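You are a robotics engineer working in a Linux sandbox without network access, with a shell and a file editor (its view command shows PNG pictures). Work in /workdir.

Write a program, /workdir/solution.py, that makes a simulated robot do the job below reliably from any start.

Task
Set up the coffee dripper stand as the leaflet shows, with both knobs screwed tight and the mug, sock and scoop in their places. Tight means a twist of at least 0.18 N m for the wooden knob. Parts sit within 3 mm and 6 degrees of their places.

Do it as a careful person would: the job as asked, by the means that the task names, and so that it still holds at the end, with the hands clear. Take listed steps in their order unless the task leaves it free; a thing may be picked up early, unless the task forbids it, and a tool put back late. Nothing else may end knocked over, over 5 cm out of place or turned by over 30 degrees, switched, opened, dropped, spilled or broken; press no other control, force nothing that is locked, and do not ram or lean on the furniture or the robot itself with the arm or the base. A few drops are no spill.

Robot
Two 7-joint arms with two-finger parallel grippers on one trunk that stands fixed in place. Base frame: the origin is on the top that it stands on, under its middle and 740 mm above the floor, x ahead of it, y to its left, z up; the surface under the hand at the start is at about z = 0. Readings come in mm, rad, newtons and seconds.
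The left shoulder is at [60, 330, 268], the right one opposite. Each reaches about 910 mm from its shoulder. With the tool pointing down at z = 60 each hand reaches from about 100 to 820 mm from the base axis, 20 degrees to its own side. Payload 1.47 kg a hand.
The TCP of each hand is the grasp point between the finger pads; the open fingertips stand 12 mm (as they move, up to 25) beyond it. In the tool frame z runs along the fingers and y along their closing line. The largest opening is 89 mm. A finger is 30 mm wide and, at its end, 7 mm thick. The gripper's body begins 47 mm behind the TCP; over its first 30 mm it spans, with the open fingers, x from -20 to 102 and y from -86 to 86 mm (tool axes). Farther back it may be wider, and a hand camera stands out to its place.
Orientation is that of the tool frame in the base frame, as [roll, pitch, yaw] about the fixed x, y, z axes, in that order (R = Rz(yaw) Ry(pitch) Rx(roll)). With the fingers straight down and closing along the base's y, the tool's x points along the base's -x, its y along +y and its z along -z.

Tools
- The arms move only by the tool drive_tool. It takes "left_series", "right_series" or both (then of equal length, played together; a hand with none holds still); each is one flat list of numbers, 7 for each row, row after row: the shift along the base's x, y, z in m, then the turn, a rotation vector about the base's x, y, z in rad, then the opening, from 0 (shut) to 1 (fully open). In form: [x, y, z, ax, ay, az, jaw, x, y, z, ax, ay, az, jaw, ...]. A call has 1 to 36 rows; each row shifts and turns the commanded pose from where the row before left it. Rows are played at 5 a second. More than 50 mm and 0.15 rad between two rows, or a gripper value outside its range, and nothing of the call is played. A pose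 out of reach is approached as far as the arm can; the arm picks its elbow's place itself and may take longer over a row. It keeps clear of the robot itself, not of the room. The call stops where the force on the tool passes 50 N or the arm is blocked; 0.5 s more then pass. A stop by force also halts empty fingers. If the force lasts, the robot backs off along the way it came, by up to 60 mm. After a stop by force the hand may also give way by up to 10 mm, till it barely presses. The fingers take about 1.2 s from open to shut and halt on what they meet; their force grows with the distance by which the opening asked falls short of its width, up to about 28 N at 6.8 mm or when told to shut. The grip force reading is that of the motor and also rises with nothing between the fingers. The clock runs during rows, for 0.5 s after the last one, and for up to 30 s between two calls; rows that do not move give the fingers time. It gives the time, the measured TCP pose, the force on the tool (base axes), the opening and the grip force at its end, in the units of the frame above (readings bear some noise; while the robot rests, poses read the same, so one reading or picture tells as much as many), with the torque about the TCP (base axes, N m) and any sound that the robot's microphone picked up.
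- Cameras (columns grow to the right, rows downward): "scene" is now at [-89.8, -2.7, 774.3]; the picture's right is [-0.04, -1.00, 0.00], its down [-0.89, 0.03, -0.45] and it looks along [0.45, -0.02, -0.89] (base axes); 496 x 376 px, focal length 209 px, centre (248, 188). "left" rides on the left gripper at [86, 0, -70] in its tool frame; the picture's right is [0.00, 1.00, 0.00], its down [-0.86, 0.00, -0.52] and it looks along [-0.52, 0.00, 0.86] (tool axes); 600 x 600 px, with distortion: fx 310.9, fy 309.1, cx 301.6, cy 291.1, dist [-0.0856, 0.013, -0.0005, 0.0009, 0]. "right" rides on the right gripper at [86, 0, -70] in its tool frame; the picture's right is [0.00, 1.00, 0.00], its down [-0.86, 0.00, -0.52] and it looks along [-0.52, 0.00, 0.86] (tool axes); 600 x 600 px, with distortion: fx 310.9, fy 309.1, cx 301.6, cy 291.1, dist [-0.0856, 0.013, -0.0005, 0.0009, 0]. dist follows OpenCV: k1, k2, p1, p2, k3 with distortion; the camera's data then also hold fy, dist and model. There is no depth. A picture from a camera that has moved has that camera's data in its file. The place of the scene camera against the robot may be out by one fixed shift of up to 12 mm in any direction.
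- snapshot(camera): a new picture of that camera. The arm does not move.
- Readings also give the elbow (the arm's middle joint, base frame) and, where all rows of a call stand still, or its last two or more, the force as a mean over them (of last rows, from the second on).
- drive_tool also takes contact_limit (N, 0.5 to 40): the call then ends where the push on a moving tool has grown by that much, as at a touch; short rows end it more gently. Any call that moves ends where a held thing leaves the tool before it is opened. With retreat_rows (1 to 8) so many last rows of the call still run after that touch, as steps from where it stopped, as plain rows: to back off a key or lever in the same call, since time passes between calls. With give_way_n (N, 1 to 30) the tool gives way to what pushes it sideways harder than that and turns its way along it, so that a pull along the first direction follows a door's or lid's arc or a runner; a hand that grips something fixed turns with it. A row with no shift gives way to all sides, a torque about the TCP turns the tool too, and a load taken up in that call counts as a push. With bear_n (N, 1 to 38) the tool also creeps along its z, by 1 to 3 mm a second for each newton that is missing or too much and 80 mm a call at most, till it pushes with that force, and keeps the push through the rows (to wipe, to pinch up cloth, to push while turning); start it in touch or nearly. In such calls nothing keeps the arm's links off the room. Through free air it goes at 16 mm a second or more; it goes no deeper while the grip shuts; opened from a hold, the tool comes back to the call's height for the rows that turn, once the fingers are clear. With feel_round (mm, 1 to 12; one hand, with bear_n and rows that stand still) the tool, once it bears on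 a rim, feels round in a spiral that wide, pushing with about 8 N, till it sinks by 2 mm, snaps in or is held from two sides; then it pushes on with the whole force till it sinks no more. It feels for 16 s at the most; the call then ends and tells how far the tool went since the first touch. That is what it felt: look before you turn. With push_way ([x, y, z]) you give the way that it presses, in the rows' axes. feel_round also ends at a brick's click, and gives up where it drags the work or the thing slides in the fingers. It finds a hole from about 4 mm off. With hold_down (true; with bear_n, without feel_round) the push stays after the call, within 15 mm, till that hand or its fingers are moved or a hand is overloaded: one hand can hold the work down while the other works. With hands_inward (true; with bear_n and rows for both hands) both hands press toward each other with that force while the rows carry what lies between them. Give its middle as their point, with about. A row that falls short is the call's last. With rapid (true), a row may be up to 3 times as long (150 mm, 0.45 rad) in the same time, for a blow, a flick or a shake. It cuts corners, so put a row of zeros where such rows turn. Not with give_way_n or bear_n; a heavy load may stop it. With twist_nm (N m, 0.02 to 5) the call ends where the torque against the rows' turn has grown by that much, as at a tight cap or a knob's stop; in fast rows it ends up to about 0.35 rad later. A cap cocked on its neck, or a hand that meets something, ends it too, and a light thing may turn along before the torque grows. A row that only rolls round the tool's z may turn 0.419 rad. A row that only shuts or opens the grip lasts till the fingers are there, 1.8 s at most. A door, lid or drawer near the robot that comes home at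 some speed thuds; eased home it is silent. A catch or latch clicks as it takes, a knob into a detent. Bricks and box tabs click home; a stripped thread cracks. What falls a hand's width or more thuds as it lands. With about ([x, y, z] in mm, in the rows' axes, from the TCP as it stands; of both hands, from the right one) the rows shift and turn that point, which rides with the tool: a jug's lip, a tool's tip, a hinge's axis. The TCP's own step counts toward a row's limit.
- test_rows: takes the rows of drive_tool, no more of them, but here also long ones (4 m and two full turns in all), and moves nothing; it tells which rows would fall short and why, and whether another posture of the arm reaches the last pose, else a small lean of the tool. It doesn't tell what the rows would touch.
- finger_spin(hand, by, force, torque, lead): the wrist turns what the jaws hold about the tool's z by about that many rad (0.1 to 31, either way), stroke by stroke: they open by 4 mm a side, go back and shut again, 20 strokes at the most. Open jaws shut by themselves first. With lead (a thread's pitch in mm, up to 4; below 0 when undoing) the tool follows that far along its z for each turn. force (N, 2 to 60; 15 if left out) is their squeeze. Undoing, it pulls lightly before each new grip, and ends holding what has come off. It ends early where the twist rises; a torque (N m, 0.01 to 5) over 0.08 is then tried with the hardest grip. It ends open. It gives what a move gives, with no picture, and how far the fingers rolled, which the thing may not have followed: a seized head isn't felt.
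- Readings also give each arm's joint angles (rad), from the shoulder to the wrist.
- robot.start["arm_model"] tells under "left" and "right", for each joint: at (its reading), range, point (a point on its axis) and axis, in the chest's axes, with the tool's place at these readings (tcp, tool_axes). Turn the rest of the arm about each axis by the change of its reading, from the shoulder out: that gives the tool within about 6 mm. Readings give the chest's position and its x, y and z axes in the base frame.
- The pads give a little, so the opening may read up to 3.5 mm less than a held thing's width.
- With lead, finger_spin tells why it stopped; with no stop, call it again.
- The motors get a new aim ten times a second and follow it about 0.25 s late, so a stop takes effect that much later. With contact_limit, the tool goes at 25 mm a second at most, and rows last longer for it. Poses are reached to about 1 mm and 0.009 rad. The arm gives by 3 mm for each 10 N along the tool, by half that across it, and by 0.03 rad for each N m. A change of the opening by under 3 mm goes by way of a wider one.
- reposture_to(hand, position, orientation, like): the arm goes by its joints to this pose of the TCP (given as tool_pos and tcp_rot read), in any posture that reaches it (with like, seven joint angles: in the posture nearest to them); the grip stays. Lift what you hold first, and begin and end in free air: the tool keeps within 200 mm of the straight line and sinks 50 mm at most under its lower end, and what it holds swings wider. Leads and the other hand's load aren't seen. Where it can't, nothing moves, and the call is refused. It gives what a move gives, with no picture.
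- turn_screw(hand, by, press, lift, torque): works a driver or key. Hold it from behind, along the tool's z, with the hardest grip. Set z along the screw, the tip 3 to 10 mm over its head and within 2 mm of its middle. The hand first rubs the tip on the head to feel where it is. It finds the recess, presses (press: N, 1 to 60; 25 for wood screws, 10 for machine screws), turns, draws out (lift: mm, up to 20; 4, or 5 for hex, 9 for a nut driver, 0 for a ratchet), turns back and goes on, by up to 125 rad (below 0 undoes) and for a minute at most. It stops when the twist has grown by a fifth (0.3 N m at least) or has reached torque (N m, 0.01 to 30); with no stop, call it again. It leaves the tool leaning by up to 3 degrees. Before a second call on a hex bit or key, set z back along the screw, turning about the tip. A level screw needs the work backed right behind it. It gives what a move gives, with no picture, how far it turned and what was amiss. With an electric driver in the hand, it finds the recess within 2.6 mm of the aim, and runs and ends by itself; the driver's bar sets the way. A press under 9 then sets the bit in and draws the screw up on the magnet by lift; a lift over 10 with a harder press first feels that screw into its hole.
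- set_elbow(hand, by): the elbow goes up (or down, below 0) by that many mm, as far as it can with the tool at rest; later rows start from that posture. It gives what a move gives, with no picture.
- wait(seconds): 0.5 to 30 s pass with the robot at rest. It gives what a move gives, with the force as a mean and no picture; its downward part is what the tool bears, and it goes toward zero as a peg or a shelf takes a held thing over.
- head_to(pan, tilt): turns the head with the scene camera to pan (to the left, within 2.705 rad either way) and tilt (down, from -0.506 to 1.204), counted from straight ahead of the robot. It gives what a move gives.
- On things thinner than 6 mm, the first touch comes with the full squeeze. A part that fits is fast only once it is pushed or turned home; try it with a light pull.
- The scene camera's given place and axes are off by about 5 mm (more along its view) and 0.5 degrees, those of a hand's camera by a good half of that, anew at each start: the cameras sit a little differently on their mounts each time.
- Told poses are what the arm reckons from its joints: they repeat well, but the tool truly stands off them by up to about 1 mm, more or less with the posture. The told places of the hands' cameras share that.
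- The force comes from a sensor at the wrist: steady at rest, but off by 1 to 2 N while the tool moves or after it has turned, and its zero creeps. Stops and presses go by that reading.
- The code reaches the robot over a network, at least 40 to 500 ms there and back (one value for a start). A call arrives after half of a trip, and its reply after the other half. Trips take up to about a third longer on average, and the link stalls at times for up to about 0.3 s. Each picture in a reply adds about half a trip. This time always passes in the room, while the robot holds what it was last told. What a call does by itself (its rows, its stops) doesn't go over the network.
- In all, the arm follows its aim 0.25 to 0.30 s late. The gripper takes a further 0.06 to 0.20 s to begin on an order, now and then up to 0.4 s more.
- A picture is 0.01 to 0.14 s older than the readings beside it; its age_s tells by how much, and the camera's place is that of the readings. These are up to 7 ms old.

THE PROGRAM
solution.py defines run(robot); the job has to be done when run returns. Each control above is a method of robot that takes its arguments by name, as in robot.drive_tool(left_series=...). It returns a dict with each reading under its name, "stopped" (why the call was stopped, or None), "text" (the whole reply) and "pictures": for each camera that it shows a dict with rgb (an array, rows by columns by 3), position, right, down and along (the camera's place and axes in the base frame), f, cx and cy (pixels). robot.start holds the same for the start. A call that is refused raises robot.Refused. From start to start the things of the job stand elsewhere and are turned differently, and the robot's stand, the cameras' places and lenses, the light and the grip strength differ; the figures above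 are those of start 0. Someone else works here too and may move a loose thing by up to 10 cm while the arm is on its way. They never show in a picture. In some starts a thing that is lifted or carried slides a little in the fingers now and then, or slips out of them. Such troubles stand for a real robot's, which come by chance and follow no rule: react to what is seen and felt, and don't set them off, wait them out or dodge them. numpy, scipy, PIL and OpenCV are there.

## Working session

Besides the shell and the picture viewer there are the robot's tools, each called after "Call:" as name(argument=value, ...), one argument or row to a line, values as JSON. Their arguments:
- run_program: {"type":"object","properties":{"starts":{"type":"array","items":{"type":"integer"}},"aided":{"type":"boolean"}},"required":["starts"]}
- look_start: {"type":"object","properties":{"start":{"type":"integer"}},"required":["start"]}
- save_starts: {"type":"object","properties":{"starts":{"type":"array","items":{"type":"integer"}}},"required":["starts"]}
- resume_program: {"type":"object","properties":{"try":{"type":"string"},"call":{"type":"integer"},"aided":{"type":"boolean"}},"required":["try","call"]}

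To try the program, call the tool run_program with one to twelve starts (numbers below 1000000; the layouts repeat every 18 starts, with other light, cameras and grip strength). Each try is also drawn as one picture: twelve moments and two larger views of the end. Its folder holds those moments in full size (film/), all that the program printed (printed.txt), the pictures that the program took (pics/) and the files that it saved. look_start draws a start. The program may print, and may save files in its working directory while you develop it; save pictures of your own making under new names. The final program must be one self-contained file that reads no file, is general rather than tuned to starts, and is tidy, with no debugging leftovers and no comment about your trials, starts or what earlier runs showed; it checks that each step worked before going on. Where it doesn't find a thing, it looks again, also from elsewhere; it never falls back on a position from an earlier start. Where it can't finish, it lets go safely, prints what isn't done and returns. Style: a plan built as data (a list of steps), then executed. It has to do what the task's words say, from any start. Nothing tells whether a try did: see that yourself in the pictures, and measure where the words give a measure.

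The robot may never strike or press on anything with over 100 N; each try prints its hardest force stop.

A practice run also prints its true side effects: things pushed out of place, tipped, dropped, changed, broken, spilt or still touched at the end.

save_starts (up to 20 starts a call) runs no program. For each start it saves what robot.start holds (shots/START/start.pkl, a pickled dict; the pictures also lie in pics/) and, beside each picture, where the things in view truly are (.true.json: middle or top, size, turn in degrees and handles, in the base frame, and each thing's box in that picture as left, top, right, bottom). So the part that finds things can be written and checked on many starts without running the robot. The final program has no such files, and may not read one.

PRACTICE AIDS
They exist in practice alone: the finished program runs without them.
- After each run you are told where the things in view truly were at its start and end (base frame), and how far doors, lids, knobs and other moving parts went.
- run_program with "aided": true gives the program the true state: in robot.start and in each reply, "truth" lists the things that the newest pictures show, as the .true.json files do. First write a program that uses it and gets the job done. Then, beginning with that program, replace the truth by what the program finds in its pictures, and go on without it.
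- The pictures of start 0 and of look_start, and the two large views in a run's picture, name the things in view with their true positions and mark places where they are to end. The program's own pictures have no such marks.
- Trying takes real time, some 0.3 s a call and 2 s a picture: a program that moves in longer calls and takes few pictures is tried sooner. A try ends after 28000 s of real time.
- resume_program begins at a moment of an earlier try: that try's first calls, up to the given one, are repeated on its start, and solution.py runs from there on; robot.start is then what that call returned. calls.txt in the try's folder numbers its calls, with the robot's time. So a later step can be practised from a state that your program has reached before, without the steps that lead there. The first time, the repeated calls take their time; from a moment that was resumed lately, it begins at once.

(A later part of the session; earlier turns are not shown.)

```bash
cd /workdir; sed -n 1,420p src/80_work.py
```

```text
# ---------------------------------------------------------------------------------------------------------- the job

@dataclass(eq=False)
class Step:
    """One step of the leaflet. Steps of the same stage may be taken in either order.

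    seat is the part's pose in the base's frame, and depth how far it goes into or over its supports. When it is lowered
    it has to touch down between the heights in `lands`. It is then pressed home with `press` N, or screwed down to a
    `twist` of so many N m. If it has a front, it may be put in up to `askew` degrees off and be turned in its seat.
    """
    stage: int
    title: str
    part: str
    seat: np.ndarray
    depth: float
    supports: tuple = ()
    lands: tuple = (-3.5, 2.5)
    press: float = 0.0
    twist: float = 0.0
    askew: int = 0


POST_FOOT = BASE_HEIGHT - TENON
TOP_LEVEL = POST_FOOT + SHOULDER_HEIGHT + TOP_HEIGHT
STUD_LEFT = STUD_TIP - SHOULDER_HEIGHT - TOP_HEIGHT

PLAN = [
    Step(1, "mug into the recess", "mug", shift(0, POST_Y, 18) @ turn(2, 241), 4, askew=60),
    Step(2, "left post into its socket", "post A", shift(-POST_X, POST_Y, POST_FOOT), TENON, press=15),
    Step(2, "right post into its socket", "post B", shift(POST_X, POST_Y, POST_FOOT), TENON, press=15),
    Step(3, "top over the studs", "top", shift(0, POST_Y, TOP_LEVEL - TOP_HEIGHT), STUD_LEFT + TOP_HEIGHT,
         supports=("post A", "post B")),
    Step(4, "left knob screwed tight", "knob A", shift(-POST_X, POST_Y, TOP_LEVEL), STUD_LEFT, supports=("post A",),
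         lands=(3.5, 7.0), twist=0.18),
    Step(4, "right knob screwed tight", "knob B", shift(POST_X, POST_Y, TOP_LEVEL), STUD_LEFT, supports=("post B",),
         lands=(3.5, 7.0), twist=0.18),
    Step(5, "sock into the top", "sock", shift(0, POST_Y, TOP_LEVEL), 80, supports=("top",), lands=(-4.5, 4), askew=45),
    Step(6, "scoop into its hole", "scoop", shift(*SCOOP_HOLE, 6), 16, lands=(-4.5, 5), askew=180),
]
SEATS = {step.part: step.seat for step in PLAN}

ATTEMPTS = 14
TOUCH, JAMMED = 4.0, 12.0
NUDGES = [(0, 0), (1.1, 0), (-1.1, 0), (0, 1.1), (0, -1.1)]
FINE_ANGLE, ALLOWED_ANGLE = 3.0, 5.5
ENOUGH_SIDES = 5
PITCH, SNUG, SPARE_TWIST = 1.0, 0.1, 0.12
FULL_STROKE, SHORT_STROKE = -200.0, -60.0
QUICK, GENTLE = 16.0, 1.7


class Hands:
    """Takes hold of things, puts them down and turns them. Keeps a list of tool poses at which that went wrong."""

    def __init__(self, body, eyes):
        self.body, self.eyes, self.world = body, eyes, body.world
        self.shunned = []

    def planner(self, thing):
        return Planner(self.world, thing, self.shunned)

    @contextmanager
    def trying(self, hand, tool):
        try:
            yield
        except Trouble:
            self.shunned.append((hand, tool))
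            raise

    def take_stance(self, thing, hand, grasp, place, stroke=()):
        """Brings a hand before a place, or over it if it is loaded, with the other arm clear of all that follows."""
        planner = self.planner(thing)
        place.lift = planner.free_lift(place.pose) if thing.seat is None else LIFTS[0]
        if not thing.holder:
            self.body.set_opening(hand, min(self.body.jaw[hand] * FULL_OPENING, grasp.opening))
        for stance in itertools.islice(planner.stances(hand, grasp, place), 3):
            needed = [stance.backed, stance.lifted, stance.gripping, *planner.free_way(hand, grasp, stance, stroke)]
            with suppress(Blocked):
                self.body.reach(hand, stance.lifted if thing.holder else stance.backed, needed)
                self.world.booked[hand] = needed
                return
        raise Blocked(f"the {hand} arm cannot get there with the {thing.name}")

    @contextmanager
    def fingers_round(self, thing, hand, grasp, stroke=()):
        """Brings the open fingers round a thing, if it is still there; unless they end holding it, they draw back."""
        body, planned = self.body, thing.pose
        with self.trying(hand, planned @ grasp.pose):
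            self.take_stance(thing, hand, grasp, Place(planned), stroke)
        body.set_opening(hand, grasp.opening)
        if not self.eyes.is_still_at(thing, planned, hand, 8):
            raise Trouble(f"the {thing.name} is not where it was")
        planned, tool = thing.pose, thing.pose @ grasp.pose
        body.glide(hand, tool @ shift(z=-40))
        body.settle(hand, tool @ shift(z=-40), 0.8)
        try:
            if body.glide(hand, tool, contact_limit=TOUCH):
                body.glide(hand, self.world.tool[hand] @ shift(z=-1.5))
            if thing.seat is None and not self.eyes.is_still_at(thing, planned, hand, 5):
                raise Trouble(f"the {thing.name} is not where it was")
            with self.trying(hand, tool):
                if gap(self.world.tool[hand], tool)[0] > 4.5:
                    raise Trouble(f"the fingers met something on their way to the {thing.name}")
                yield
        finally:
            if not thing.holder:
                self.let_go(hand, grasp)

    def grip(self, thing, hand, grasp):
        self.body.set_opening(hand, 0)
        if abs(self.world.opening[hand] - grasp.width) > 4.5:
            raise Trouble(f"the fingers did not close on the {thing.name} as they should")

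    def let_go(self, hand, grasp):
        load = self.world.load_of(hand)
        if load:
            load.holder = None
        self.body.set_opening(hand, grasp.opening)
        self.body.glide(hand, self.world.tool[hand] @ shift(z=-APPROACH), step=10)
        self.world.booked[hand] = []

    def pick(self, thing, leg):
        with self.fingers_round(thing, leg.hand, leg.grasp):
            self.grip(thing, leg.hand, leg.grasp)
            in_tool = inverse(self.world.tool[leg.hand]) @ thing.pose
            thing.holder, thing.in_tool = leg.hand, shift(y=-apply(in_tool, leg.grasp.pose[:3, 3])[1]) @ in_tool
        self.body.glide(leg.hand, raised(self.world.tool[leg.hand], leg.start.lift), step=10)

    def bring_over(self, thing, leg, stroke=()):
        self.take_stance(thing, leg.hand, replace(leg.grasp, pose=inverse(thing.in_tool)), leg.end, stroke)

    def set_down(self, thing, leg):
        """Lays a held thing on a free spot of the table."""
        tool = leg.end.pose @ inverse(thing.in_tool)
        with self.trying(leg.hand, tool):
            self.bring_over(thing, leg)
        self.body.glide(leg.hand, raised(tool, -15), step=4, contact_limit=TOUCH)
        thing.pose = leg.end.pose
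        self.let_go(leg.hand, leg.grasp)

    def put_away(self, thing):
        """Gets a thing out of the hand: onto a free spot if there is a way to one, or else straight down."""
        hand, planner = thing.holder, self.planner(thing)
        leg = planner.first_leg(planner.resting_places(final=True))
        with suppress(Trouble):
            if leg:
                self.set_down(thing, leg)
        if thing.holder:
            lowest = apply(thing.pose, thing.shape.corners)[:, 2].min()
            self.body.glide(hand, raised(self.world.tool[hand], -lowest - 5), step=4, contact_limit=TOUCH)
            self.let_go(hand, planner.grasps[0])

    def lower(self, step, hand, tool):
        """Lowers a held part until it touches, trying a little to each side if it stands on a rim; says if it is in."""
        body = self.body
        for nudge in NUDGES:
            start = shift(*nudge, step.depth + 4) @ tool
            body.glide(hand, start)
            body.settle(hand, start)
            touched = body.glide(hand, raised(start, -step.depth - 8), step=4, contact_limit=TOUCH)
            if touched and step.press and self.world.tool[hand][2, 3] - tool[2, 3] < step.depth - 5:
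                body.play(hand, [np.zeros(6)] * 6, bear_n=step.press, push_way=[0, 0, -1])
                return True
            height = self.world.tool[hand][2, 3] - tool[2, 3]
            if not touched or height < step.lands[1]:
                return touched and height > step.lands[0]
            body.glide(hand, start, step=8)
        return False

    def free_tools(self, thing, hand, grasp, stroke):
        """The tool's poses for as much of a thing's stroke as the arm is free to make from where it is."""
        tools = [pose @ inverse(thing.pose) @ self.world.tool[hand] for pose in stroke]
        mover = Mover(self.world, hand, grasp.opening, thing, seating=True)
        return tools[:len(mover.free_way(self.world.joints[hand], tools))]

    def adjust(self, thing, target):
        """Without lifting a thing, shifts it to a pose and turns it toward that pose as far as one stroke gets."""
        before = thing.pose
        angle = heading((inverse(target) @ before)[:3, 0])
        stroke = shifting(before, target @ turn(2, angle)) + turning(target @ turn(2, angle), -angle)
        hand, grasp = self.planner(thing).turning_key(stroke)
        with self.fingers_round(thing, hand, grasp, stroke):
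            self.grip(thing, hand, grasp)
            in_tool = inverse(self.world.tool[hand]) @ thing.pose
            tools = self.free_tools(thing, hand, grasp, [thing.pose @ inverse(before) @ pose for pose in stroke])
            jammed = self.body.glide(hand, *tools, step=6, contact_limit=JAMMED)
            self.world.put(thing, self.world.tool[hand] @ in_tool)
            if jammed or len(tools) < 2:
                raise Trouble(f"the {thing.name} cannot be moved that way")

    def screw_down(self, step, thing):
        """Turns a knob stroke by stroke until it is snug, then tightens it to well over the twist that is asked."""
        body, world, spare = self.body, self.world, SPARE_TWIST
        hand, grasp = self.planner(thing).turning_key(turning(thing.pose, FULL_STROKE))

        def stroke(most, pace, twist):
            """Grips, turns, lets loose and goes back; tells whether the knob resisted with that twist."""
            poses, start = turning(thing.pose, most), heading(world.tool[hand][:3, 0])
            arc, unloaded = most * len(self.free_tools(thing, hand, grasp, poses)) / len(poses), body.twist(hand)
            if arc > -30:
                raise Trouble(f"the {hand} arm has no room to turn the {thing.name}")
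            self.grip(thing, hand, grasp)
            resisted = body.roll(hand, arc, pace, twist_nm=twist + max(unloaded - body.twist(hand), 0))
            turned = wrap(heading(world.tool[hand][:3, 0]) - start - arc / 2) + arc / 2
            body.set_opening(hand, grasp.opening)
            world.put(thing, raised(thing.pose, max(PITCH * turned / 360, step.seat[2, 3] - thing.seat[2, 3])))
            body.roll(hand, -turned, QUICK)
            body.settle(hand, thing.pose @ grasp.pose, 0.8)
            return resisted

        with self.fingers_round(thing, hand, grasp, turning(thing.pose, FULL_STROKE)):
            for _ in range(40):
                if stroke(FULL_STROKE, QUICK, SNUG):
                    if stroke(SHORT_STROKE, GENTLE, step.twist + spare):
                        return
                    spare = max(0.7 * spare, 0.02)
            raise Trouble(f"the {thing.name} does not get tight")


class Worker:
    """Carries out the steps of the plan and keeps count of those that are done."""

    def __init__(self, robot):
        self.world = World()
        self.body = Body(robot, self.world)
        self.eyes = Eyes(self.body)
        self.hands = Hands(self.body, self.eyes)
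        self.done, self.tight = set(), set()
        self.tolerance = dict.fromkeys(PLAN, FINE_ANGLE)

    def persist(self, title, action):
        """Repeats an action, whatever went wrong in it, until it says that nothing is left to do."""
        for _ in range(ATTEMPTS):
            self.world.booked = {hand: [] for hand in HANDS}
            try:
                if action():
                    return
            except Lost:
                raise
            except Trouble as trouble:
                print(f"{title}: {trouble}; trying again")
        raise Trouble(f"{title}: out of attempts")

    def get_bearings(self):
        self.eyes.survey(self.eyes.find_room(), [thing for thing in self.world.things if thing.shape is not LEAFLET])
        self.persist("measuring the base", self.eyes.calibrate)

    def elbow_room(self, base_pose):
        """From how many sides a hand could get at the last part of the finished stand, with the base in some pose."""
        with self.world.supposing():
            for step in PLAN:
                self.world[step.part].seat = step.seat
            self.world.put(self.world["base"], base_pose)
            return Planner(self.world, self.world[PLAN[-1].part]).open_sides()

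    def roomier_place(self, base):
        """A pose to slide the base to, if the hands would be too cramped where it lies."""
        best, most = None, self.elbow_room(base.pose) + 1
        for pose in self.hands.planner(base).slide_ends()[:120] if most < ENOUGH_SIDES else ():
            sides = self.elbow_room(pose)
            if sides > most:
                best, most = pose, sides
            if most > ENOUGH_SIDES:
                break
        return best

    def make_room(self):
        """Slides the base, while it is still empty, to where the hands will get at all of its seats."""
        base = self.world["base"]
        for _ in range(4):
            target = self.roomier_place(base)
            if target is None:
                break
            with suppress(Trouble):
                self.hands.adjust(base, target)
            self.persist("looking at the base", lambda: self.eyes.inspect(base))

    def goal(self, step):
        """Where the part belongs: its seat on the base, following its supports as they truly stand."""
        base = self.world["base"].pose
        if not step.supports:
            return base @ step.seat
        if any(self.world[name].seat is None for name in step.supports):
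            raise Lost(f"what is to carry the {step.part} is no longer in its place")
        due = np.array([(*SEATS[name][:2, 3], TOP_LEVEL) for name in step.supports])
        true = np.array([apply(self.world[name].seat @ inverse(SEATS[name]), point) for name, point in zip(step.supports, due)])
        return base @ shift(*(true - due).mean(0)[:2]) @ step.seat @ turn(2, heading(true[-1] - true[0]))

    def misfit(self, step):
        """How a part stands off its goal: sideways and upward in mm, tilted and turned in degrees."""
        off = inverse(self.goal(step)) @ self.world[step.part].pose
        return norm(off[:2, 3]), off[2, 3], tilt_of(off), heading(off[:3, 0])

    def sits(self, step):
        sideways, upward, tilt, _ = self.misfit(step)
        return sideways < 4.5 and upward < step.lands[1] + 0.7 and tilt < 7.5

    def stands_true(self, step):
        """Whether a part that can lean or turn in its seat is upright and faces the right way."""
        return not step.askew or np.abs(self.misfit(step)[2:]).max() <= self.tolerance[step]

    def next_leg(self, step, thing):
        """The first carry on the best way of a thing to the seat of a step, or None."""
        goal, planner = self.goal(step), self.hands.planner(thing)
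        twins = [turn(2, yaw) for yaw in range(0, 360, 30)] if thing.shape.spins else thing.shape.twins
        places = [Place(goal @ twin, final=True) for twin in twins]
        places += [Place(goal @ turn(2, yaw), True, LEG_COST + abs(yaw) / 60)
                   for yaw in range(-step.askew, step.askew + 1, 15) if yaw]
        leg = planner.first_leg(places)
        if leg is None or leg.cost > 3.5 * LEG_COST:
            leg = planner.first_leg(places + planner.resting_places())
        return leg

    def easiest_order(self, steps):
        """Orders the steps of a stage, and shares out its like parts, so that the arms have the least trouble."""
        parts, options = [self.world[step.part] for step in steps], []
        if len(steps) < 2 or any(part.seat is not None for part in parts):
            return steps
        for part in parts:
            self.persist(f"looking at the {part.name}", lambda: self.eyes.inspect(part))
        for order, shares in itertools.product(itertools.permutations(steps), itertools.permutations(parts)):
            cost = 0.0
            with self.world.supposing():
                for step, part in zip(order, shares):
                    leg = self.next_leg(step, part)
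                    cost += leg.cost if leg else 100
                    part.pose = self.goal(step)
            options.append((cost, order, shares))
        _, order, shares = min(options, key=lambda option: option[0])
        for step, part in zip(order, shares):
            part.name = step.part
        return order

    def carry_out(self, step):
        if step not in self.done:
            self.persist(step.title, lambda: self.advance(step))

    def advance(self, step):
        """Does the next thing that a step needs, and tells whether the step is done by that."""
        thing = self.world[step.part]
        try:
            if thing.seat is None:
                self.carry(step, thing)
            elif step.twist and thing not in self.tight:
                self.hands.screw_down(step, thing)
                self.tight.add(thing)
            elif not self.stands_true(step):
                if abs(self.misfit(step)[3]) < 10:
                    self.tolerance[step] = min(self.tolerance[step] + 0.7, ALLOWED_ANGLE)
                self.hands.adjust(thing, self.goal(step))
        finally:
            if thing.seat is not None and thing.pose is not None:
                self.check(step, [] if step.askew else [self.eyes.picture(hand) for hand in HANDS])
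        return step in self.done

    def carry(self, step, thing):
        if not thing.holder:
            self.eyes.inspect(thing)
        leg = self.next_leg(step, thing)
        if leg is None:
            if thing.holder:
                self.hands.put_away(thing)
            raise Trouble(f"no way was found to carry the {thing.name}")
        if not thing.holder:
            self.hands.pick(thing, leg)
        if leg.end.final:
            self.fit_in(step, thing, leg)
        else:
            self.hands.set_down(thing, leg)

    def fit_in(self, step, thing, leg):
        """Measures a held part over its seat and puts it in; it is let go only once it is felt and seen to sit."""
        world, body, eyes, hands, hand = self.world, self.body, self.eyes, self.hands, leg.hand
        twin = inverse(self.goal(step)) @ leg.end.pose
        with hands.trying(hand, leg.end.pose @ inverse(thing.in_tool)):
            hands.bring_over(thing, leg, turning(leg.end.pose, SHORT_STROKE) if step.twist else ())
            if not eyes.measure_load(thing, apply(self.goal(step), (0, 0, step.depth * (thing.shape is not SOCK)))):
                raise Trouble(f"the {thing.name} cannot be made out in the hand")
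        tool = self.goal(step) @ twin @ inverse(thing.in_tool)
        distance, angle = gap(world.tool[hand], raised(tool, leg.end.lift))
        if distance > 8 or angle > 6:
            raise Trouble(f"the {thing.name} has shifted in the fingers")
        body.glide(hand, raised(tool, leg.end.lift))
        with hands.trying(hand, tool):
            if not (hands.lower(step, hand, tool) and eyes.sees_load(thing) and self.sits(step)):
                body.glide(hand, raised(world.tool[hand], tool[2, 3] + leg.end.lift - world.tool[hand][2, 3]), step=8)
                raise Trouble(f"the {thing.name} did not go in")
        if step.twist:
            tools = hands.free_tools(thing, hand, leg.grasp, turning(thing.pose, SHORT_STROKE))
            body.glide(hand, *[raised(pose, -0.07 * count) for count, pose in enumerate(tools)], twist_nm=SNUG)
        thing.seat = inverse(world["base"].pose) @ thing.pose
        hands.let_go(hand, leg.grasp)

    def measure_seated(self, step, views):
        """Measures the stand and a part in it; a part with a front is tried in all the ways that it might face."""
        thing = self.world[step.part]
        self.eyes.measure_frame(views)
        yaws = [6, -6, *range(15, 360, 30)] if step.askew else []
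        return self.eyes.measure_on_stand(thing, views, [thing.pose @ turn(2, yaw) for yaw in yaws])

    def check(self, step, views):
        """Judges a seated part by some views, and by closer ones if there is any doubt, and records the verdict."""
        world, eyes, thing = self.world, self.eyes, self.world[step.part]
        self.done.discard(step)
        expected, support = thing.seat, self.measure_seated(step, views) if views else Support(0, 0)
        if not (support.confirms and self.sits(step) and self.stands_true(step)) or (
                thing in self.tight and self.misfit(step)[1] > 1.5):
            world.put(thing, world["base"].pose @ expected)
            views = eyes.look_round(landmarks_of(thing), FROM_ABOVE if step.askew else FROM_THE_SIDE, [thing], 2)
            support = self.measure_seated(step, views or [eyes.picture(hand) for hand in HANDS])
        if support.denies and eyes.is_gone(thing, views):
            self.tight.discard(thing)
            eyes.find_again(thing, views)
            raise Trouble(f"the {thing.name} did not stay in its place")
        if support.confirms and not self.sits(step) and not step.twist:
            thing.seat = None
            raise Trouble(f"the {thing.name} does not sit well")
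        _, upward, tilt, yaw = self.misfit(step)
```

```bash
cd /workdir; sed -n 420,470p src/80_work.py; cat src/40_world.py
```

```text
        _, upward, tilt, yaw = self.misfit(step)
        if upward > 2:
            self.tight.discard(thing)
        if self.stands_true(step) and (thing in self.tight or not step.twist):
            self.done.add(step)
            self.tolerance[step] = ALLOWED_ANGLE
        if tilt < FINE_ANGLE or not step.askew:
            world.put(thing, self.goal(step) @ shift(z=max(upward, 0) * bool(step.twist)) @ turn(2, yaw))

    def review(self):
        """Looks the whole stand over from several sides; tells whether every step still holds."""
        parts = [self.world[step.part] for step in PLAN]
        views = self.eyes.look_round(np.concatenate([landmarks_of(part)[:4] for part in parts]), FROM_AFAR, parts, 3)
        for step in PLAN:
            try:
                self.check(step, views)
            except Trouble as trouble:
                print(f"{step.title}: {trouble}")
        return len(self.done) == len(PLAN)

    def stand_back(self):
        """Puts down whatever is held and draws both arms away from the stand."""
        self.world.booked = {hand: [] for hand in HANDS}
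        for thing in self.world.things:
            with suppress(Trouble):
                if thing.holder:
                    self.hands.put_away(thing)
        base = self.world["base"]
        for hand in HANDS if base.pose is not None else ():
            with suppress(Trouble):
                self.body.park(hand, lambda joints: -min(norm(tool_pose(hand, joints)[:2, 3] - base.centre[:2]), 350) / 100)


def run(robot):
    worker = Worker(robot)
    try:
        worker.get_bearings()
        worker.make_room()
        for _ in range(3):
            for _, steps in itertools.groupby(PLAN, key=lambda step: step.stage):
                for step in worker.easiest_order(list(steps)):
                    worker.carry_out(step)
            if worker.review():
                break
    except Trouble as trouble:
        print(f"Giving up: {trouble}")
    finally:
        worker.stand_back()
    undone = [step.title for step in PLAN if step not in worker.done]
    print("Not done: " + "; ".join(undone) if undone else "The dripper stand is set up.")


# ------------------------------------------------------------------------------------- what is where, and room to move

TABLE_HALF, PLANK = np.array([600.0, 375.0]), 125.0
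WALL_BEHIND_TABLE, CEILING = 90.0, 900.0
FAR = 40.0
TRAVEL_SLACK, APPROACH = 14.0, 55.0
JOINT_LEVER = np.array([750, 750, 550, 550, 300, 300, 150.0])


class World:
    """The program's belief: the table (x along it, y toward the wall), the things, and the state of both arms.

    The arms keep above `floor`, which is raised for as long as there may be things that have not been found. `booked`
    lists postures that an arm is about to take, and that the other arm has to leave free. While a thing is missing,
    the arms keep off the pose in which it was `last_seen`.
    """

    def __init__(self):
        self.table, self.floor = None, 0.0
        self.things = [Thing(name, shape) for name, shape in (
            ("leaflet", LEAFLET), ("base", BASE), ("top", TOP), ("post A", POST), ("post B", POST), ("mug", MUG),
            ("beaker", BEAKER), ("sock", SOCK), ("block", BLOCK), ("scoop", SCOOP), ("knob A", KNOB),
            ("knob B", KNOB))]
        self.joints, self.tool, self.opening = {}, {}, {}
        self.booked, self.last_seen = {hand: [] for hand in HANDS}, {}

    def __getitem__(self, name):
        return next(thing for thing in self.things if thing.name == name)

    def located(self):
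        return [thing for thing in self.things if thing.pose is not None]

    def poses(self):
        return {thing: thing.pose for thing in self.located()}

    def load_of(self, hand):
        return next((thing for thing in self.things if thing.holder == hand), None)

    def frame(self):
        """The base and what stands on it to carry the other parts."""
        return [thing for thing in self.located()
                if thing.shape is BASE or thing.seat is not None and thing.shape in (POST, TOP)]

    def put(self, thing, pose):
        """Records a thing's pose; what sits on the base follows the base."""
        thing.pose = pose
        if thing.holder:
            thing.in_tool = inverse(self.tool[thing.holder]) @ pose
        elif thing.seat is not None:
            thing.seat = inverse(self["base"].pose) @ pose
        elif thing.shape is BASE:
            for part in self.things:
                if part.seat is not None:
                    part.pose = pose @ part.seat

    @contextmanager
    def supposing(self):
        """Lets poses and seats be changed for a while, to think ahead."""
        record = [(thing, thing.pose, thing.seat) for thing in self.things]
        try:
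            yield
        finally:
            for thing, pose, seat in record:
                thing.pose, thing.seat = pose, seat

    def forget(self, thing):
        """Records that it is not known where a thing is, nor what sits on it."""
        riders = [part for part in self.things if part.seat is not None] if thing.shape is BASE else []
        for part in (thing, *riders):
            part.pose = None
        thing.seat = None

    def drop(self, thing):
        """Records that a thing has fallen, for a first guess straight down."""
        rest = thing.shape.rests[0]
        thing.holder, thing.pose = None, shift(*(thing.centre - apply(rest, thing.shape.centre))[:2]) @ rest

    def inside_table(self, points):
        """How far points lie inside the table's outline; negative beyond it."""
        return (TABLE_HALF - np.abs(apply(inverse(self.table), points)[..., :2])).min(-1)

    def arm_balls(self, hand, joints=None):
        """Rows of (x, y, z, radius) that cover an arm and its gripper, as it stands or in another posture."""
        centres, radii, position, rotation = link_balls(hand, self.joints[hand] if joints is None else joints)
        gripper = np.r_[palm_balls(self.opening[hand]), finger_balls(self.opening[hand])]
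        return np.r_[np.c_[centres, radii], np.c_[gripper[:, :3] @ rotation.T + position, gripper[:, 3]]]

    def swept(self, hand, path):
        return np.concatenate([self.arm_balls(hand, joints) for joints in path])


def ball_gaps(balls, others):
    """How far each of some balls is from the nearest of the others."""
    return (cdist(balls[:, :3], others[:, :3]) - others[:, 3] - balls[:, 3:]).min(1)


class Mover:
    """Measures the room around one arm, with its fingers at some opening and perhaps a load in them.

    A clearance is what is left after the safety margins, so anything from zero up is fine. `seating` leaves the load
    itself out, for moves that end in touch; `alone` assumes that the other arm will have made way.
    """

    def __init__(self, world, hand, opening, load=None, in_tool=None, slack=0.0, seating=False, alone=False):
        self.world, self.hand, self.slack = world, hand, slack
        groups = [palm_balls(opening) + (0, 0, 0, 4), finger_balls(opening) + (0, 0, 0, 0.5)]
        if load and not seating:
            groups.append(np.c_[apply(in_tool, load.shape.balls[:, :3]), load.shape.balls[:, 3]])
        self.balls = np.concatenate(groups) + (0, 0, 0, slack)
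        poses = {**world.last_seen, **world.poses()}
        self.obstacles = [(inverse(pose), apply(pose, thing.shape.centre), thing.shape.radius, thing.shape, 2.0)
                          for thing, pose in poses.items() if thing is not load and thing.shape is not LEAFLET]
        self.obstacles += [(np.eye(4), solid.frame[:3, 3], solid.radius, solid, 3.0) for solid in TRUNK]
        leaflet = world["leaflet"].pose
        if leaflet is not None:
            self.obstacles += [(inverse(leaflet), apply(leaflet, solid.frame[:3, 3]), solid.radius, solid, 10.0)
                               for solid in LEAFLET.solids + LEAFLET_PROP]
        self.columns = [(np.eye(4), solid.frame[:3, 3], solid.radius, solid, 2.0) for solid in COLUMNS]
        self.other_arm = None if alone else world.swept(OTHER[hand], [None, *world.booked[OTHER[hand]]])

    def room(self, points, radii, columns=True, floor=True):
        """Least clearance of each set of balls, points (n, balls, 3), to all that is not this arm."""
        wall = TABLE_HALF[1] + WALL_BEHIND_TABLE - (points - self.world.table[:3, 3]) @ self.world.table[:3, 1]
        left = np.min([CEILING - points[..., 2], wall] + [points[..., 2] - self.world.floor] * floor, axis=0)
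        left = np.minimum(left - radii, FAR).ravel()
        flat, needed = points.reshape(-1, 3), np.tile(radii, len(points))
        obstacles = self.obstacles + (self.columns if columns else [])
        near = cdist([o[1] for o in obstacles], flat) - needed < np.array([[o[2] + o[4] + FAR] for o in obstacles])
        for (to_local, _, _, body, margin), rows in zip(obstacles, near):
            if rows.any():
                left[rows] = np.minimum(left[rows], body.distance(apply(to_local, flat[rows])) - needed[rows] - margin)
        if self.other_arm is not None:
            left = np.minimum(left, (cdist(flat, self.other_arm[:, :3]) - self.other_arm[:, 3]).min(1) - needed - 6)
        return left.reshape(len(points), -1).min(1)

    def hand_points(self, positions, rotations):
        return self.balls[:, :3] @ np.swapaxes(rotations, 1, 2) + positions[:, None]

    def hand_room(self, poses):
        poses = np.asarray(poses)
        return self.room(self.hand_points(poses[:, :3, 3], poses[:, :3, :3]), self.balls[:, 3])

    def arm_room(self, joints):
        centres, radii, positions, rotations = link_balls(self.hand, joints)
        points = np.concatenate([centres, self.hand_points(positions, rotations)], 1)
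        needed = np.r_[radii + 10 + self.slack / 2, self.balls[:, 3]]
        own = norm(points[:, OUTER_START:, None] - centres[:, None, :UPPER_COUNT + 1], axis=-1)
        own = (own - needed[OUTER_START:, None] - radii[:UPPER_COUNT + 1]).min((1, 2))
        return np.min([own, self.room(points[:, :UPPER_COUNT], needed[:UPPER_COUNT], columns=False),
                       self.room(points[:, UPPER_COUNT:], needed[UPPER_COUNT:])], axis=0)

    def ranked_postures(self, pose):
        """The postures that reach a pose with room to spare, the most comfortable first, and their costs."""
        joints = postures(self.hand, pose, 120)
        cost = (0.5 * swivel(self.hand, joints) ** 2 + 4 * np.maximum(0.4 - limit_margin(joints), 0)
                + 3 * np.maximum(0.25 - np.abs(joints[:, 1]), 0) + 2 * np.maximum(0.3 - np.abs(joints[:, 5]), 0)
                + 0.12 * (joints[:, [2, 4]] ** 2).sum(1)
                + np.abs(joints - self.world.joints[self.hand]) @ JOINT_LEVER / 12000)
        joints, cost = joints[cost < 5], cost[cost < 5]
        if not len(joints):
            return joints, cost
        room = self.arm_room(joints)
        cost = cost + (FAR - room) / 80
        order = [i for i in np.argsort(cost) if room[i] >= 0]
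        return joints[order], cost[order]

    def straight_way(self, joints, pose):
        """The posture in which the arm ends a straight move of the tool, if that is free and smooth."""
        way = follow(self.hand, joints, [pose])
        smooth = way is not None and limit_margin(way).min() > 0.1 and np.abs(np.diff(way, axis=0)).max() < 0.17
        return way[-1] if smooth and self.arm_room(way[1:]).min() >= 0 else None

    def free_way(self, joints, tools):
        """The postures at as many of some tool poses, in a row, as the arm can pass and still draw back from."""
        passed = [joints]
        for tool in tools:
            way = follow(self.hand, passed[-1], [tool])
            if way is None or limit_margin(way[-1]) < min(0.25, limit_margin(passed[-1])):
                break
            passed.append(way[-1])
        count = np.cumprod(self.arm_room(np.array(passed))[1:] >= 0).sum()
        while count and self.straight_way(passed[count], tools[count - 1] @ shift(z=-APPROACH)) is None:
            count -= 1
        return passed[1:1 + count]

    def route(self, start, goal, winding=True):
        """Postures that lead from start to goal by straight moves of the joints, or None; winding ways take long to find."""
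        ends = np.array([start, goal])
        ends_room = self.arm_room(ends)[:, None]

        def advance(a, b):
            """b if the move from a to b is free, or else a posture short of what is in the way."""
            line = np.linspace(a, b, int(np.abs(b - a) @ JOINT_LEVER / 25) + 2)
            for first in range(0, len(line), 24):
                samples = line[first:first + 24]
                allowed = (ends_room - 1 + 0.03 * np.abs(samples - ends[:, None]) @ JOINT_LEVER).min(0)
                blocked = self.arm_room(samples) < np.minimum(allowed, 0)
                if blocked.any():
                    return line[int(0.7 * (first + blocked.argmax()))]
            return b

        def is_free(a, b):
            return advance(a, b) is b

        if is_free(start, goal):
            return [start, goal]
        for height in (70, 150):
            lifts = [follow(self.hand, end, [raised(tool_pose(self.hand, end), height)]) for end in ends]
            path = [start, *(lift[-1] for lift in lifts if lift is not None), goal]
            if all(map(is_free, path, path[1:])):
                return shortened(path, is_free)
        path = grow_trees(start, goal, advance) if winding else None
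        return path and shortened(path, is_free)


def length(path):
    """The effort of a path of postures; a move across the table comes to about 1."""
    return (np.abs(np.diff(path, axis=0)) @ JOINT_LEVER).sum() / 2500


def folded_postures(roll):
    """Postures with the hand drawn in high up and pointing down, all round the shoulder."""
    return np.array([(swing, lift, 0, bend, 0, np.pi - lift - bend, roll) for swing in np.arange(-2.8, 2.9, 0.35)
                     for lift, bend in ((-0.3, 1.9), (-0.2, 1.4), (-0.6, 1.9))])


def grow_trees(start, goal, advance, rounds=250):
    """Joins two postures by growing a random tree from each toward the other."""
    random = np.random.default_rng(1)
    trees, hubs = [[[start]], [[goal]]], folded_postures((start[6] + goal[6]) / 2)

    def grow(tree, target):
        branch = min(tree, key=lambda branch: np.abs(branch[-1] - target) @ JOINT_LEVER)
        node = advance(branch[-1], target)
        if (node != branch[-1]).any():
            tree.append(branch + [node])
        return branch + [node]

    for count in range(rounds):
        target = start + random.random() * (goal - start)
        if count % 3 == 0:
            target = hubs[np.argmin(np.abs(hubs[:, 0] - target[0]) + random.random(len(hubs)))]
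        target = target + random.normal(0, (0.3 + count / 200) * (0.3 if count % 3 == 0 else 1), 7)
        branch = grow(trees[count % 2], np.clip(target, JOINT_LOW + 0.15, JOINT_HIGH - 0.15))
        facing = grow(trees[1 - count % 2], branch[-1])
        if facing[-1] is branch[-1]:
            path = branch + facing[-2::-1]
            return path[::-1] if count % 2 else path
    return None


def shortened(path, is_free):
    """Drops the corners of a path that are not needed and draws the others in."""
    for pull in (1.0, 0.6, 0.3, 1.0):
        index = 1
        while index < len(path) - 1:
            before, corner, after = path[index - 1:index + 2]
            if pull == 1.0 and is_free(before, after):
                path = path[:index] + path[index + 1:]
                continue
            drawn = corner + pull * ((before + after) / 2 - corner)
            if pull < 1.0 and is_free(before, drawn) and is_free(drawn, after):
                path = path[:index] + [drawn] + path[index + 1:]
            index += 1
    return path
```

```bash
cd /workdir; cat src/20_arm.py src/50_body.py
```

```text
# ---------------------------------------------------------------------------------------------------- the robot

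HANDS = ("left", "right")
OTHER = {"left": "right", "right": "left"}
SIDE = {"left": -1.0, "right": 1.0}
SHOULDER = {"left": np.array([60, 330, 268.0]), "right": np.array([60, -330, 268.0])}
UPPER_ARM, FOREARM, WRIST_TO_TCP = np.array([[52.5, 0, 293], [-77.5, 0, 342.5], [-76, 0, 246.8]])
TOOL_FLIP = np.diag([-1.0, -1.0, 1.0])
JOINT_LOW = np.array([-3.054, -2.024, -3.054, -0.052, -3.054, -1.658, -3.054])
JOINT_HIGH = np.array([3.054, 2.059, 3.054, 3.159, 3.054, 3.106, 3.054])
FULL_OPENING = 88.8
CAMERA_IN_TOOL = shift(86, 0, -70) @ turn(1, -31.2) @ turn(2, 90)

# Balls (x, y, z, radius) that cover the right arm, link by link: (joint that carries them, its origin, balls).
LINK_BALLS = (
    (1, "shoulder", [(0, 86, -25, 52), (0, 86, 35, 52), (0, 86, 100, 52), (0, 20, 118, 52), (0, 0, 180, 50),
                     (0, 0, 240, 50)]),
    (2, "shoulder", [(15, 15, 293, 56), (52, 35, 293, 50), (52, -40, 293, 50)]),
    (3, "elbow", [(0, -70, 0, 50), (-38, -72, 35, 46), (-77, -70, 75, 52), (-77, 0, 68, 52), (-77, 0, 130, 50),
                  (-77, 0, 185, 50)]),
    (4, "wrist", [(0, -20, -115, 50), (0, -55, -65, 42), (0, -58, 0, 46)]),
    (5, "wrist", [(0, 0, 0, 48), (-76, 0, -12, 48), (-76, 0, 38, 48)]),
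)
LINK_COUNT = sum(len(balls) for _, _, balls in LINK_BALLS)
UPPER_COUNT, OUTER_START = 6, 15

TRUNK = [rod((0, 0, 80), (-175, 0, 850), 21), box((-132, 82), (-28, 28), (0, 100)),
         lathe([(54, 0), (54, 55)], shift(-12)), box((-230, -40), (-90, 90), (680, 900))]
COLUMNS = [piece for hand in HANDS for piece in (lathe([(53, 0), (53, 322)], shift(*SHOULDER[hand][:2]), 16),
                                                 lathe([(65, 0), (65, 12)], shift(*SHOULDER[hand][:2]), 16),
                                                 box((-115, 0), (-30, 30), (0, 48), shift(*SHOULDER[hand][:2])))]


def joint_signs(hand):
    return np.where(np.arange(7) % 2, 1.0, SIDE[hand])


def arm_frames(hand, joints):
    """Link orientations and the shoulder, elbow, wrist and TCP points, for one posture or an array of them."""
    joints = np.asarray(joints) * joint_signs(hand)
    links = list(itertools.accumulate((axis_rotation(1 if j % 2 else 2, joints[..., j]) for j in range(7)), np.matmul))
    elbow = SHOULDER[hand] + links[2] @ UPPER_ARM
    wrist = elbow + links[3] @ FOREARM
    return links, {"shoulder": SHOULDER[hand], "elbow": elbow, "wrist": wrist, "tcp": wrist + links[5] @ WRIST_TO_TCP}


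def tool_pose(hand, joints):
    links, points = arm_frames(hand, joints)
    return make_pose(points["tcp"], links[6] @ TOOL_FLIP)


def postures(hand, pose, samples=160):
    """Joint angles that reach a pose, sampled over the last joint."""
    last = np.linspace(JOINT_LOW[6], JOINT_HIGH[6], samples)
    wrist_frame = pose[:3, :3] @ TOOL_FLIP @ axis_rotation(2, -last)
    reach = pose[:3, 3] - wrist_frame @ WRIST_TO_TCP - SHOULDER[hand]
    toward, bend_axis = unit(reach), wrist_frame[:, :, 1]
    a, b = norm(UPPER_ARM), norm(FOREARM)
    cos_elbow = ((reach ** 2).sum(1) - a * a - b * b) / (2 * a * b)
    elbow = np.arccos(np.clip(cos_elbow, -1, 1)) + np.arctan2(*UPPER_ARM[::2]) - np.arctan2(*FOREARM[::2])
    folded = UPPER_ARM + axis_rotation(1, elbow) @ FOREARM
    offset = np.arctan2(folded[:, 0], folded[:, 2])
    along = (toward * bend_axis).sum(1)
    across = bend_axis - along[:, None] * toward
    cosine = -along / np.tan(elbow - offset) / np.maximum(norm(across, axis=1), 1e-9)
    valid = (np.abs(cosine) < 1) & (np.abs(cos_elbow) < 0.995)
    across, sine = unit(across), np.sqrt(np.clip(1 - cosine ** 2, 0, 1))
    found = []
    for sign in (1, -1):
        t = cosine[:, None] * across + sign * sine[:, None] * np.cross(toward, across)
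        upper = np.stack([t, np.cross(toward, t), toward], -1) @ axis_rotation(1, -offset)
        wrist = np.swapaxes(upper @ axis_rotation(1, elbow), 1, 2) @ wrist_frame
        for flip in (1, -1):
            joints = np.stack([np.arctan2(flip * upper[:, 1, 2], flip * upper[:, 0, 2]),
                               flip * np.arccos(np.clip(upper[:, 2, 2], -1, 1)),
                               np.arctan2(flip * upper[:, 2, 1], -flip * upper[:, 2, 0]), elbow,
                               np.arctan2(-wrist[:, 0, 1], wrist[:, 1, 1]),
                               np.arctan2(-wrist[:, 2, 0], wrist[:, 2, 2]), last], 1) * joint_signs(hand)
            found.append(joints[valid & (limit_margin(joints) > 0.04)])
    return np.concatenate(found)


def limit_margin(joints):
    return np.minimum(joints - JOINT_LOW, JOINT_HIGH - joints).min(-1)


def swivel(hand, joints):
    """How far the elbow is turned away from its highest place."""
    points = arm_frames(hand, joints)[1]
    toward, elbow = unit(points["wrist"] - SHOULDER[hand]), points["elbow"] - SHOULDER[hand]
    side = unit(np.cross(Z, toward))
    return np.arctan2((elbow * side).sum(-1), (elbow * np.cross(toward, side)).sum(-1))


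def follow(hand, joints, poses):
    """The postures that drive_tool passes on its way through the poses; None where the arm cannot follow."""
    passed, signs = [joints], joint_signs(hand)
    for goal in poses:
        start = tool_pose(hand, joints)
        distance, angle = gap(start, goal)
        steps = int(max(distance / 15, angle / 5)) + 1
        for k in range(steps):
            links, points = arm_frames(hand, joints)
            axes = np.array([links[j][:, 1 if j % 2 else 2] * signs[j] for j in range(7)])
            origins = np.array([points[name] for name in ("shoulder",) * 3 + ("elbow", "wrist", "wrist", "tcp")])
            jacobian = np.c_[np.cross(axes, points["tcp"] - origins), axes].T
            error = difference(make_pose(points["tcp"], links[6] @ TOOL_FLIP), goal) / (steps - k)
            change = jacobian.T @ np.linalg.solve(jacobian @ jacobian.T + 1e-6 * np.eye(6), error)
            joints = joints + change
            if np.abs(change).max() > 0.25 or limit_margin(joints) < 0.04:
                return None
            passed.append(joints)
    return np.array(passed)


def tip_reach(opening):
    """How far the fingertips stand beyond the TCP; the fingers swing forward as they shut."""
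    return 25.1 - 62 + np.sqrt(62 ** 2 - ((opening - 14) / 2) ** 2)


def link_outset(opening):
    """Place (y, z) of the outer corner of a finger's linkage."""
    return np.interp(opening, (0, 44, 89), (46, 62, 78)), np.interp(opening, (0, 44, 89), (-40, -50, -70))


def finger_balls(opening):
    tip, half = tip_reach(opening), opening / 2
    balls = [ball_row((-12.5, side * (half + y), tip - z), (12.5, side * (half + y), tip - z), count, radius)
             for side in (1, -1) for y, z, radius, count in ((3.5, 3.5, 3.5, 4), (8, 15, 5, 3), (8, 28, 5, 3))]
    return np.concatenate(balls)


def palm_balls(opening):
    tip, half = tip_reach(opening), opening / 2
    y, z = link_outset(opening)
    balls = [(0, 0, -165, 46), (0, -42, -167, 14), (0, 42, -167, 14), (-45, 0, -92, 22), (-45, 0, -112, 22),
             (94, 0, -84, 23), (62, 0, -107, 12)]
    for side in (1, -1):
        balls += [(8, side * (half + 9), tip - 45, 12), (-8, side * (half + 9), tip - 45, 12), (0, side * y, z, 12),
                  (0, side * (y + half + 9) / 2, (z + tip - 45) / 2, 12), (0, side * 34, -68, 27),
                  (0, side * 24, -100, 34), (0, side * 14, -135, 40)]
    return np.array(balls + [(0, 0, -70, 26)], float)


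def hand_solids(opening):
    """The gripper in its tool frame, drawn a little large: what it hides from a camera."""
    tip, half = tip_reach(opening), opening / 2
    y, z = link_outset(opening)
    solids = [Solid([(i * dx, j * dy, dz) for dx, dy, dz in ((22, 56, -47), (40, 50, -160), (40, 40, -200))
                     for i in (1, -1) for j in (1, -1)]), box((-60, -30), (-19, 19), (-124, -80))]
    for side in (1, -1):
        solids += [box((-17.5, 17.5), (side * (half - 1), side * (half + 8.5)), (tip - 14, tip + 1.5)),
                   box((-17.5, 17.5), (side * (half - 1), side * (half + 15)), (tip - 48, tip - 9)),
                   Solid([(x, side * yy, zz) for x in (-17, 17) for yy, zz in (
                       (half + 3, tip - 38), (half + 21, tip - 40), (y + 9, z), (45, -98), (half / 2, -50))])]
    return solids


CAMERA_HOUSING = [box((72, 116), (-19, 19), (-105, -64)), rod((35, 0, -125), (85, 0, -92), 8, 6)]


def link_balls(hand, joints):
    """Centres (..., n, 3) and radii of the balls that cover an arm, with the tool's place and orientation."""
    links, points = arm_frames(hand, joints)
    centres, radii = [], []
    for joint, origin, balls in LINK_BALLS:
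        balls = np.array(balls, float)
        local = balls[:, :3] * (1, SIDE[hand], 1)
        centres.append(local @ np.swapaxes(links[joint], -1, -2) + points[origin][..., None, :])
        radii.append(balls[:, 3])
    return np.concatenate(centres, -2), np.concatenate(radii), points["tcp"], links[6] @ TOOL_FLIP


# ------------------------------------------------------------------------------------------------- moving the robot

@dataclass(eq=False)
class Trip:
    """A posture that an arm might go to, what it costs without and with the way there, and that way once it is known."""
    hand: str
    goal: np.ndarray
    cost: float
    total: float
    path: list = None
    winding: bool = False


class Body:
    """Drives the robot and keeps the world's record of the arms up to date."""

    def __init__(self, robot, world):
        self.robot, self.world = robot, world
        self.readings = {}
        self.jaw = {hand: 1.0 for hand in HANDS}
        self.note(robot.start)

    def note(self, reply):
        self.readings.update(reply)
        for hand in HANDS:
            rotation = Rotation.from_euler("xyz", self.readings[hand + "_tcp_rot"]).as_matrix()
            self.world.tool[hand] = make_pose(self.readings[hand + "_tool_pos"], rotation)
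            self.world.joints[hand] = np.array(self.readings[hand + "_joint angles"])
            self.world.opening[hand] = self.readings[hand + "_opening"]
            load = self.world.load_of(hand)
            if load:
                load.pose = self.world.tool[hand] @ load.in_tool

    def call(self, control, **arguments):
        try:
            reply = getattr(self.robot, control)(**arguments)
        except self.robot.Refused as refusal:
            raise Refusal(f"{control} was refused: {refusal}") from None
        self.note(reply)
        for hand in HANDS:
            load = self.world.load_of(hand)
            if load and self.world.opening[hand] < 5:
                self.world.drop(load)
                raise Trouble(f"the {load.name} slipped out of the fingers")
        return reply

    def mover(self, hand, **options):
        load = self.world.load_of(hand)
        return Mover(self.world, hand, self.world.opening[hand], load, load and load.in_tool, **options)

    def play(self, hand, steps, **feel):
        """Plays rows of shifts (mm) and turns; tells whether they were stopped by what the hand was to feel for."""
        for first in range(0, len(steps), 36):
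            rows = [np.r_[step[:3] / 1000, step[3:], self.jaw[hand]] for step in steps[first:first + 36]]
            stopped = self.call("drive_tool", **{hand + "_series": np.ravel(rows).tolist()}, **feel)["stopped"]
            if stopped and not feel:
                raise Trouble(f"the {hand} hand was stopped: {stopped}")
            if stopped:
                return True
        return False

    def glide(self, hand, *poses, step=16.0, **feel):
        """Moves the tool on straight lines through the poses."""
        steps = []
        for start, end in zip((self.world.tool[hand], *poses), poses):
            change = difference(start, end)
            count = int(max(norm(change[:3]) / step, norm(change[3:]) / 0.1)) + 1
            steps += [change / count] * count
        return self.play(hand, steps, **feel)

    def roll(self, hand, angle, pace, **feel):
        """Rolls a tool that points straight down."""
        count = int(abs(angle) / pace) + 1
        return self.play(hand, [np.r_[np.zeros(5), np.radians(angle) / count]] * count, **feel)

    def twist(self, hand):
        """The torque on the tool about the vertical."""
        return self.readings[hand + "_torque"][2]

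    def settle(self, hand, pose, tolerance=0.5):
        """Takes out what is left of the tool's distance from a pose that it has nearly reached."""
        for _ in range(4):
            distance, angle = gap(self.world.tool[hand], pose)
            if distance < tolerance and angle < tolerance:
                return
            self.play(hand, [difference(self.world.tool[hand], pose), np.zeros(6), np.zeros(6)])

    def set_opening(self, hand, opening):
        jaw = float(np.clip(opening / FULL_OPENING, 0, 1))
        if jaw != self.jaw[hand]:
            self.jaw[hand] = jaw
            self.play(hand, [np.zeros(6)] * 2)

    def route(self, hand, goal, winding=True):
        return self.mover(hand, slack=TRAVEL_SLACK).route(self.world.joints[hand], goal, winding)

    def travel(self, options):
        """Goes through free air to the cheapest of some (cost, hand, posture), the way counted in; gives the hand."""
        queue = [Trip(hand, goal, cost, cost + length([self.world.joints[hand], goal])) for cost, hand, goal in options]
        failures = 0
        while queue:
            trip = min(queue, key=lambda trip: trip.total)
            if trip.path:
                if self.follow_path(trip.hand, trip.path):
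                    return trip.hand
                queue, failures = [replace(other, path=None) for other in queue if other is not trip], failures + 1
            else:
                trip.path = self.route(trip.hand, trip.goal, trip.winding)
                if trip.path:
                    trip.total = trip.cost + length(trip.path)
                elif not trip.winding:
                    trip.total, trip.winding = trip.total + 1.2, True
                else:
                    queue, failures = [other for other in queue if other is not trip], failures + 1
            if failures >= 6:
                queue = [other for other in queue if other.path]
        raise Blocked("there is no free way for the arm")

    def follow_path(self, hand, path):
        """Follows a path of postures, finding a new one where the arm strays from it; tells whether it arrived."""
        goal = path[-1]
        for _ in range(3):
            try:
                if all(self.hop(hand, joints) or joints is goal for joints in waypoints(hand, path)):
                    return True
            except Refusal:
                return False
            path = self.route(hand, goal)
            if path is None:
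                break
        return False

    def make_way(self, hand, needed, wanted=50.0):
        """Takes an idle arm away from the postures that the other arm is going to need."""
        busy = self.world.swept(OTHER[hand], needed)

        def distance(joints):
            gaps = ball_gaps(self.world.arm_balls(hand, joints), busy)
            return min(gaps[:UPPER_COUNT].min() * 1.5, gaps[UPPER_COUNT:].min(), 170)

        now = distance(self.world.joints[hand])
        if now < wanted:
            self.park(hand, lambda joints: np.inf if distance(joints) <= now else
                      max(wanted - distance(joints), 0) / 15 - distance(joints) / 80)

    def park(self, hand, cost):
        """Draws an arm in, to the folded posture that costs least, if it can get there."""
        parked = folded_postures(np.clip(self.world.joints[hand][6], -2, 2))
        parked = parked[self.mover(hand, slack=1.5 * TRAVEL_SLACK).arm_room(parked) >= 0]
        options = [(cost(joints), hand, joints) for joints in parked]
        with suppress(Blocked):
            self.travel([option for option in options if np.isfinite(option[0])])

    def reach(self, hand, goal, needed):
        """Brings an arm to a posture; the other arm makes way for that, and for the postures that are needed next."""
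        way = list(np.linspace(self.world.joints[hand], goal, 6))
        self.make_way(OTHER[hand], needed + way[2:])
        try:
            self.travel([(0, hand, goal)])
        except Blocked:
            self.make_way(OTHER[hand], needed + way, wanted=150)
            self.travel([(0, hand, goal)])
        self.make_way(OTHER[hand], needed, wanted=25)
        if ball_gaps(self.world.arm_balls(OTHER[hand]), self.world.swept(hand, needed)).min() < 10:
            raise Blocked("the arms are in each other's way")

    def hop(self, hand, joints):
        """One straight move of the joints; tells whether the arm took the posture that was asked."""
        pose = tool_pose(hand, joints)
        reply = self.call("reposture_to", hand=hand, position=pose[:3, 3].tolist(), like=joints.tolist(),
                          orientation=roll_pitch_yaw(pose))
        if reply["stopped"]:
            raise Trouble(f"the {hand} arm was stopped on its way: {reply['stopped']}")
        return np.abs(self.world.joints[hand] - joints).max() < 0.2


def waypoints(hand, path):
    """Cuts a path into moves so short that the tool stays near the straight line between their ends."""
    found = []
    for start, end in zip(path, path[1:]):
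        for count in range(1, 9):
            line = np.linspace(start, end, 2 * count + 1)
            tcp = arm_frames(hand, line)[1]["tcp"]
            bulge = norm(tcp[1::2] - (tcp[:-1:2] + tcp[2::2]) / 2, axis=1).max()
            sag = (np.minimum(tcp[:-1:2, 2], tcp[2::2, 2]) - tcp[1::2, 2]).max()
            if bulge < 110 and sag < 25 and np.abs(end - start).max() / count < 2.2:
                break
        found += list(line[2:-1:2]) + [end]
    return found
```

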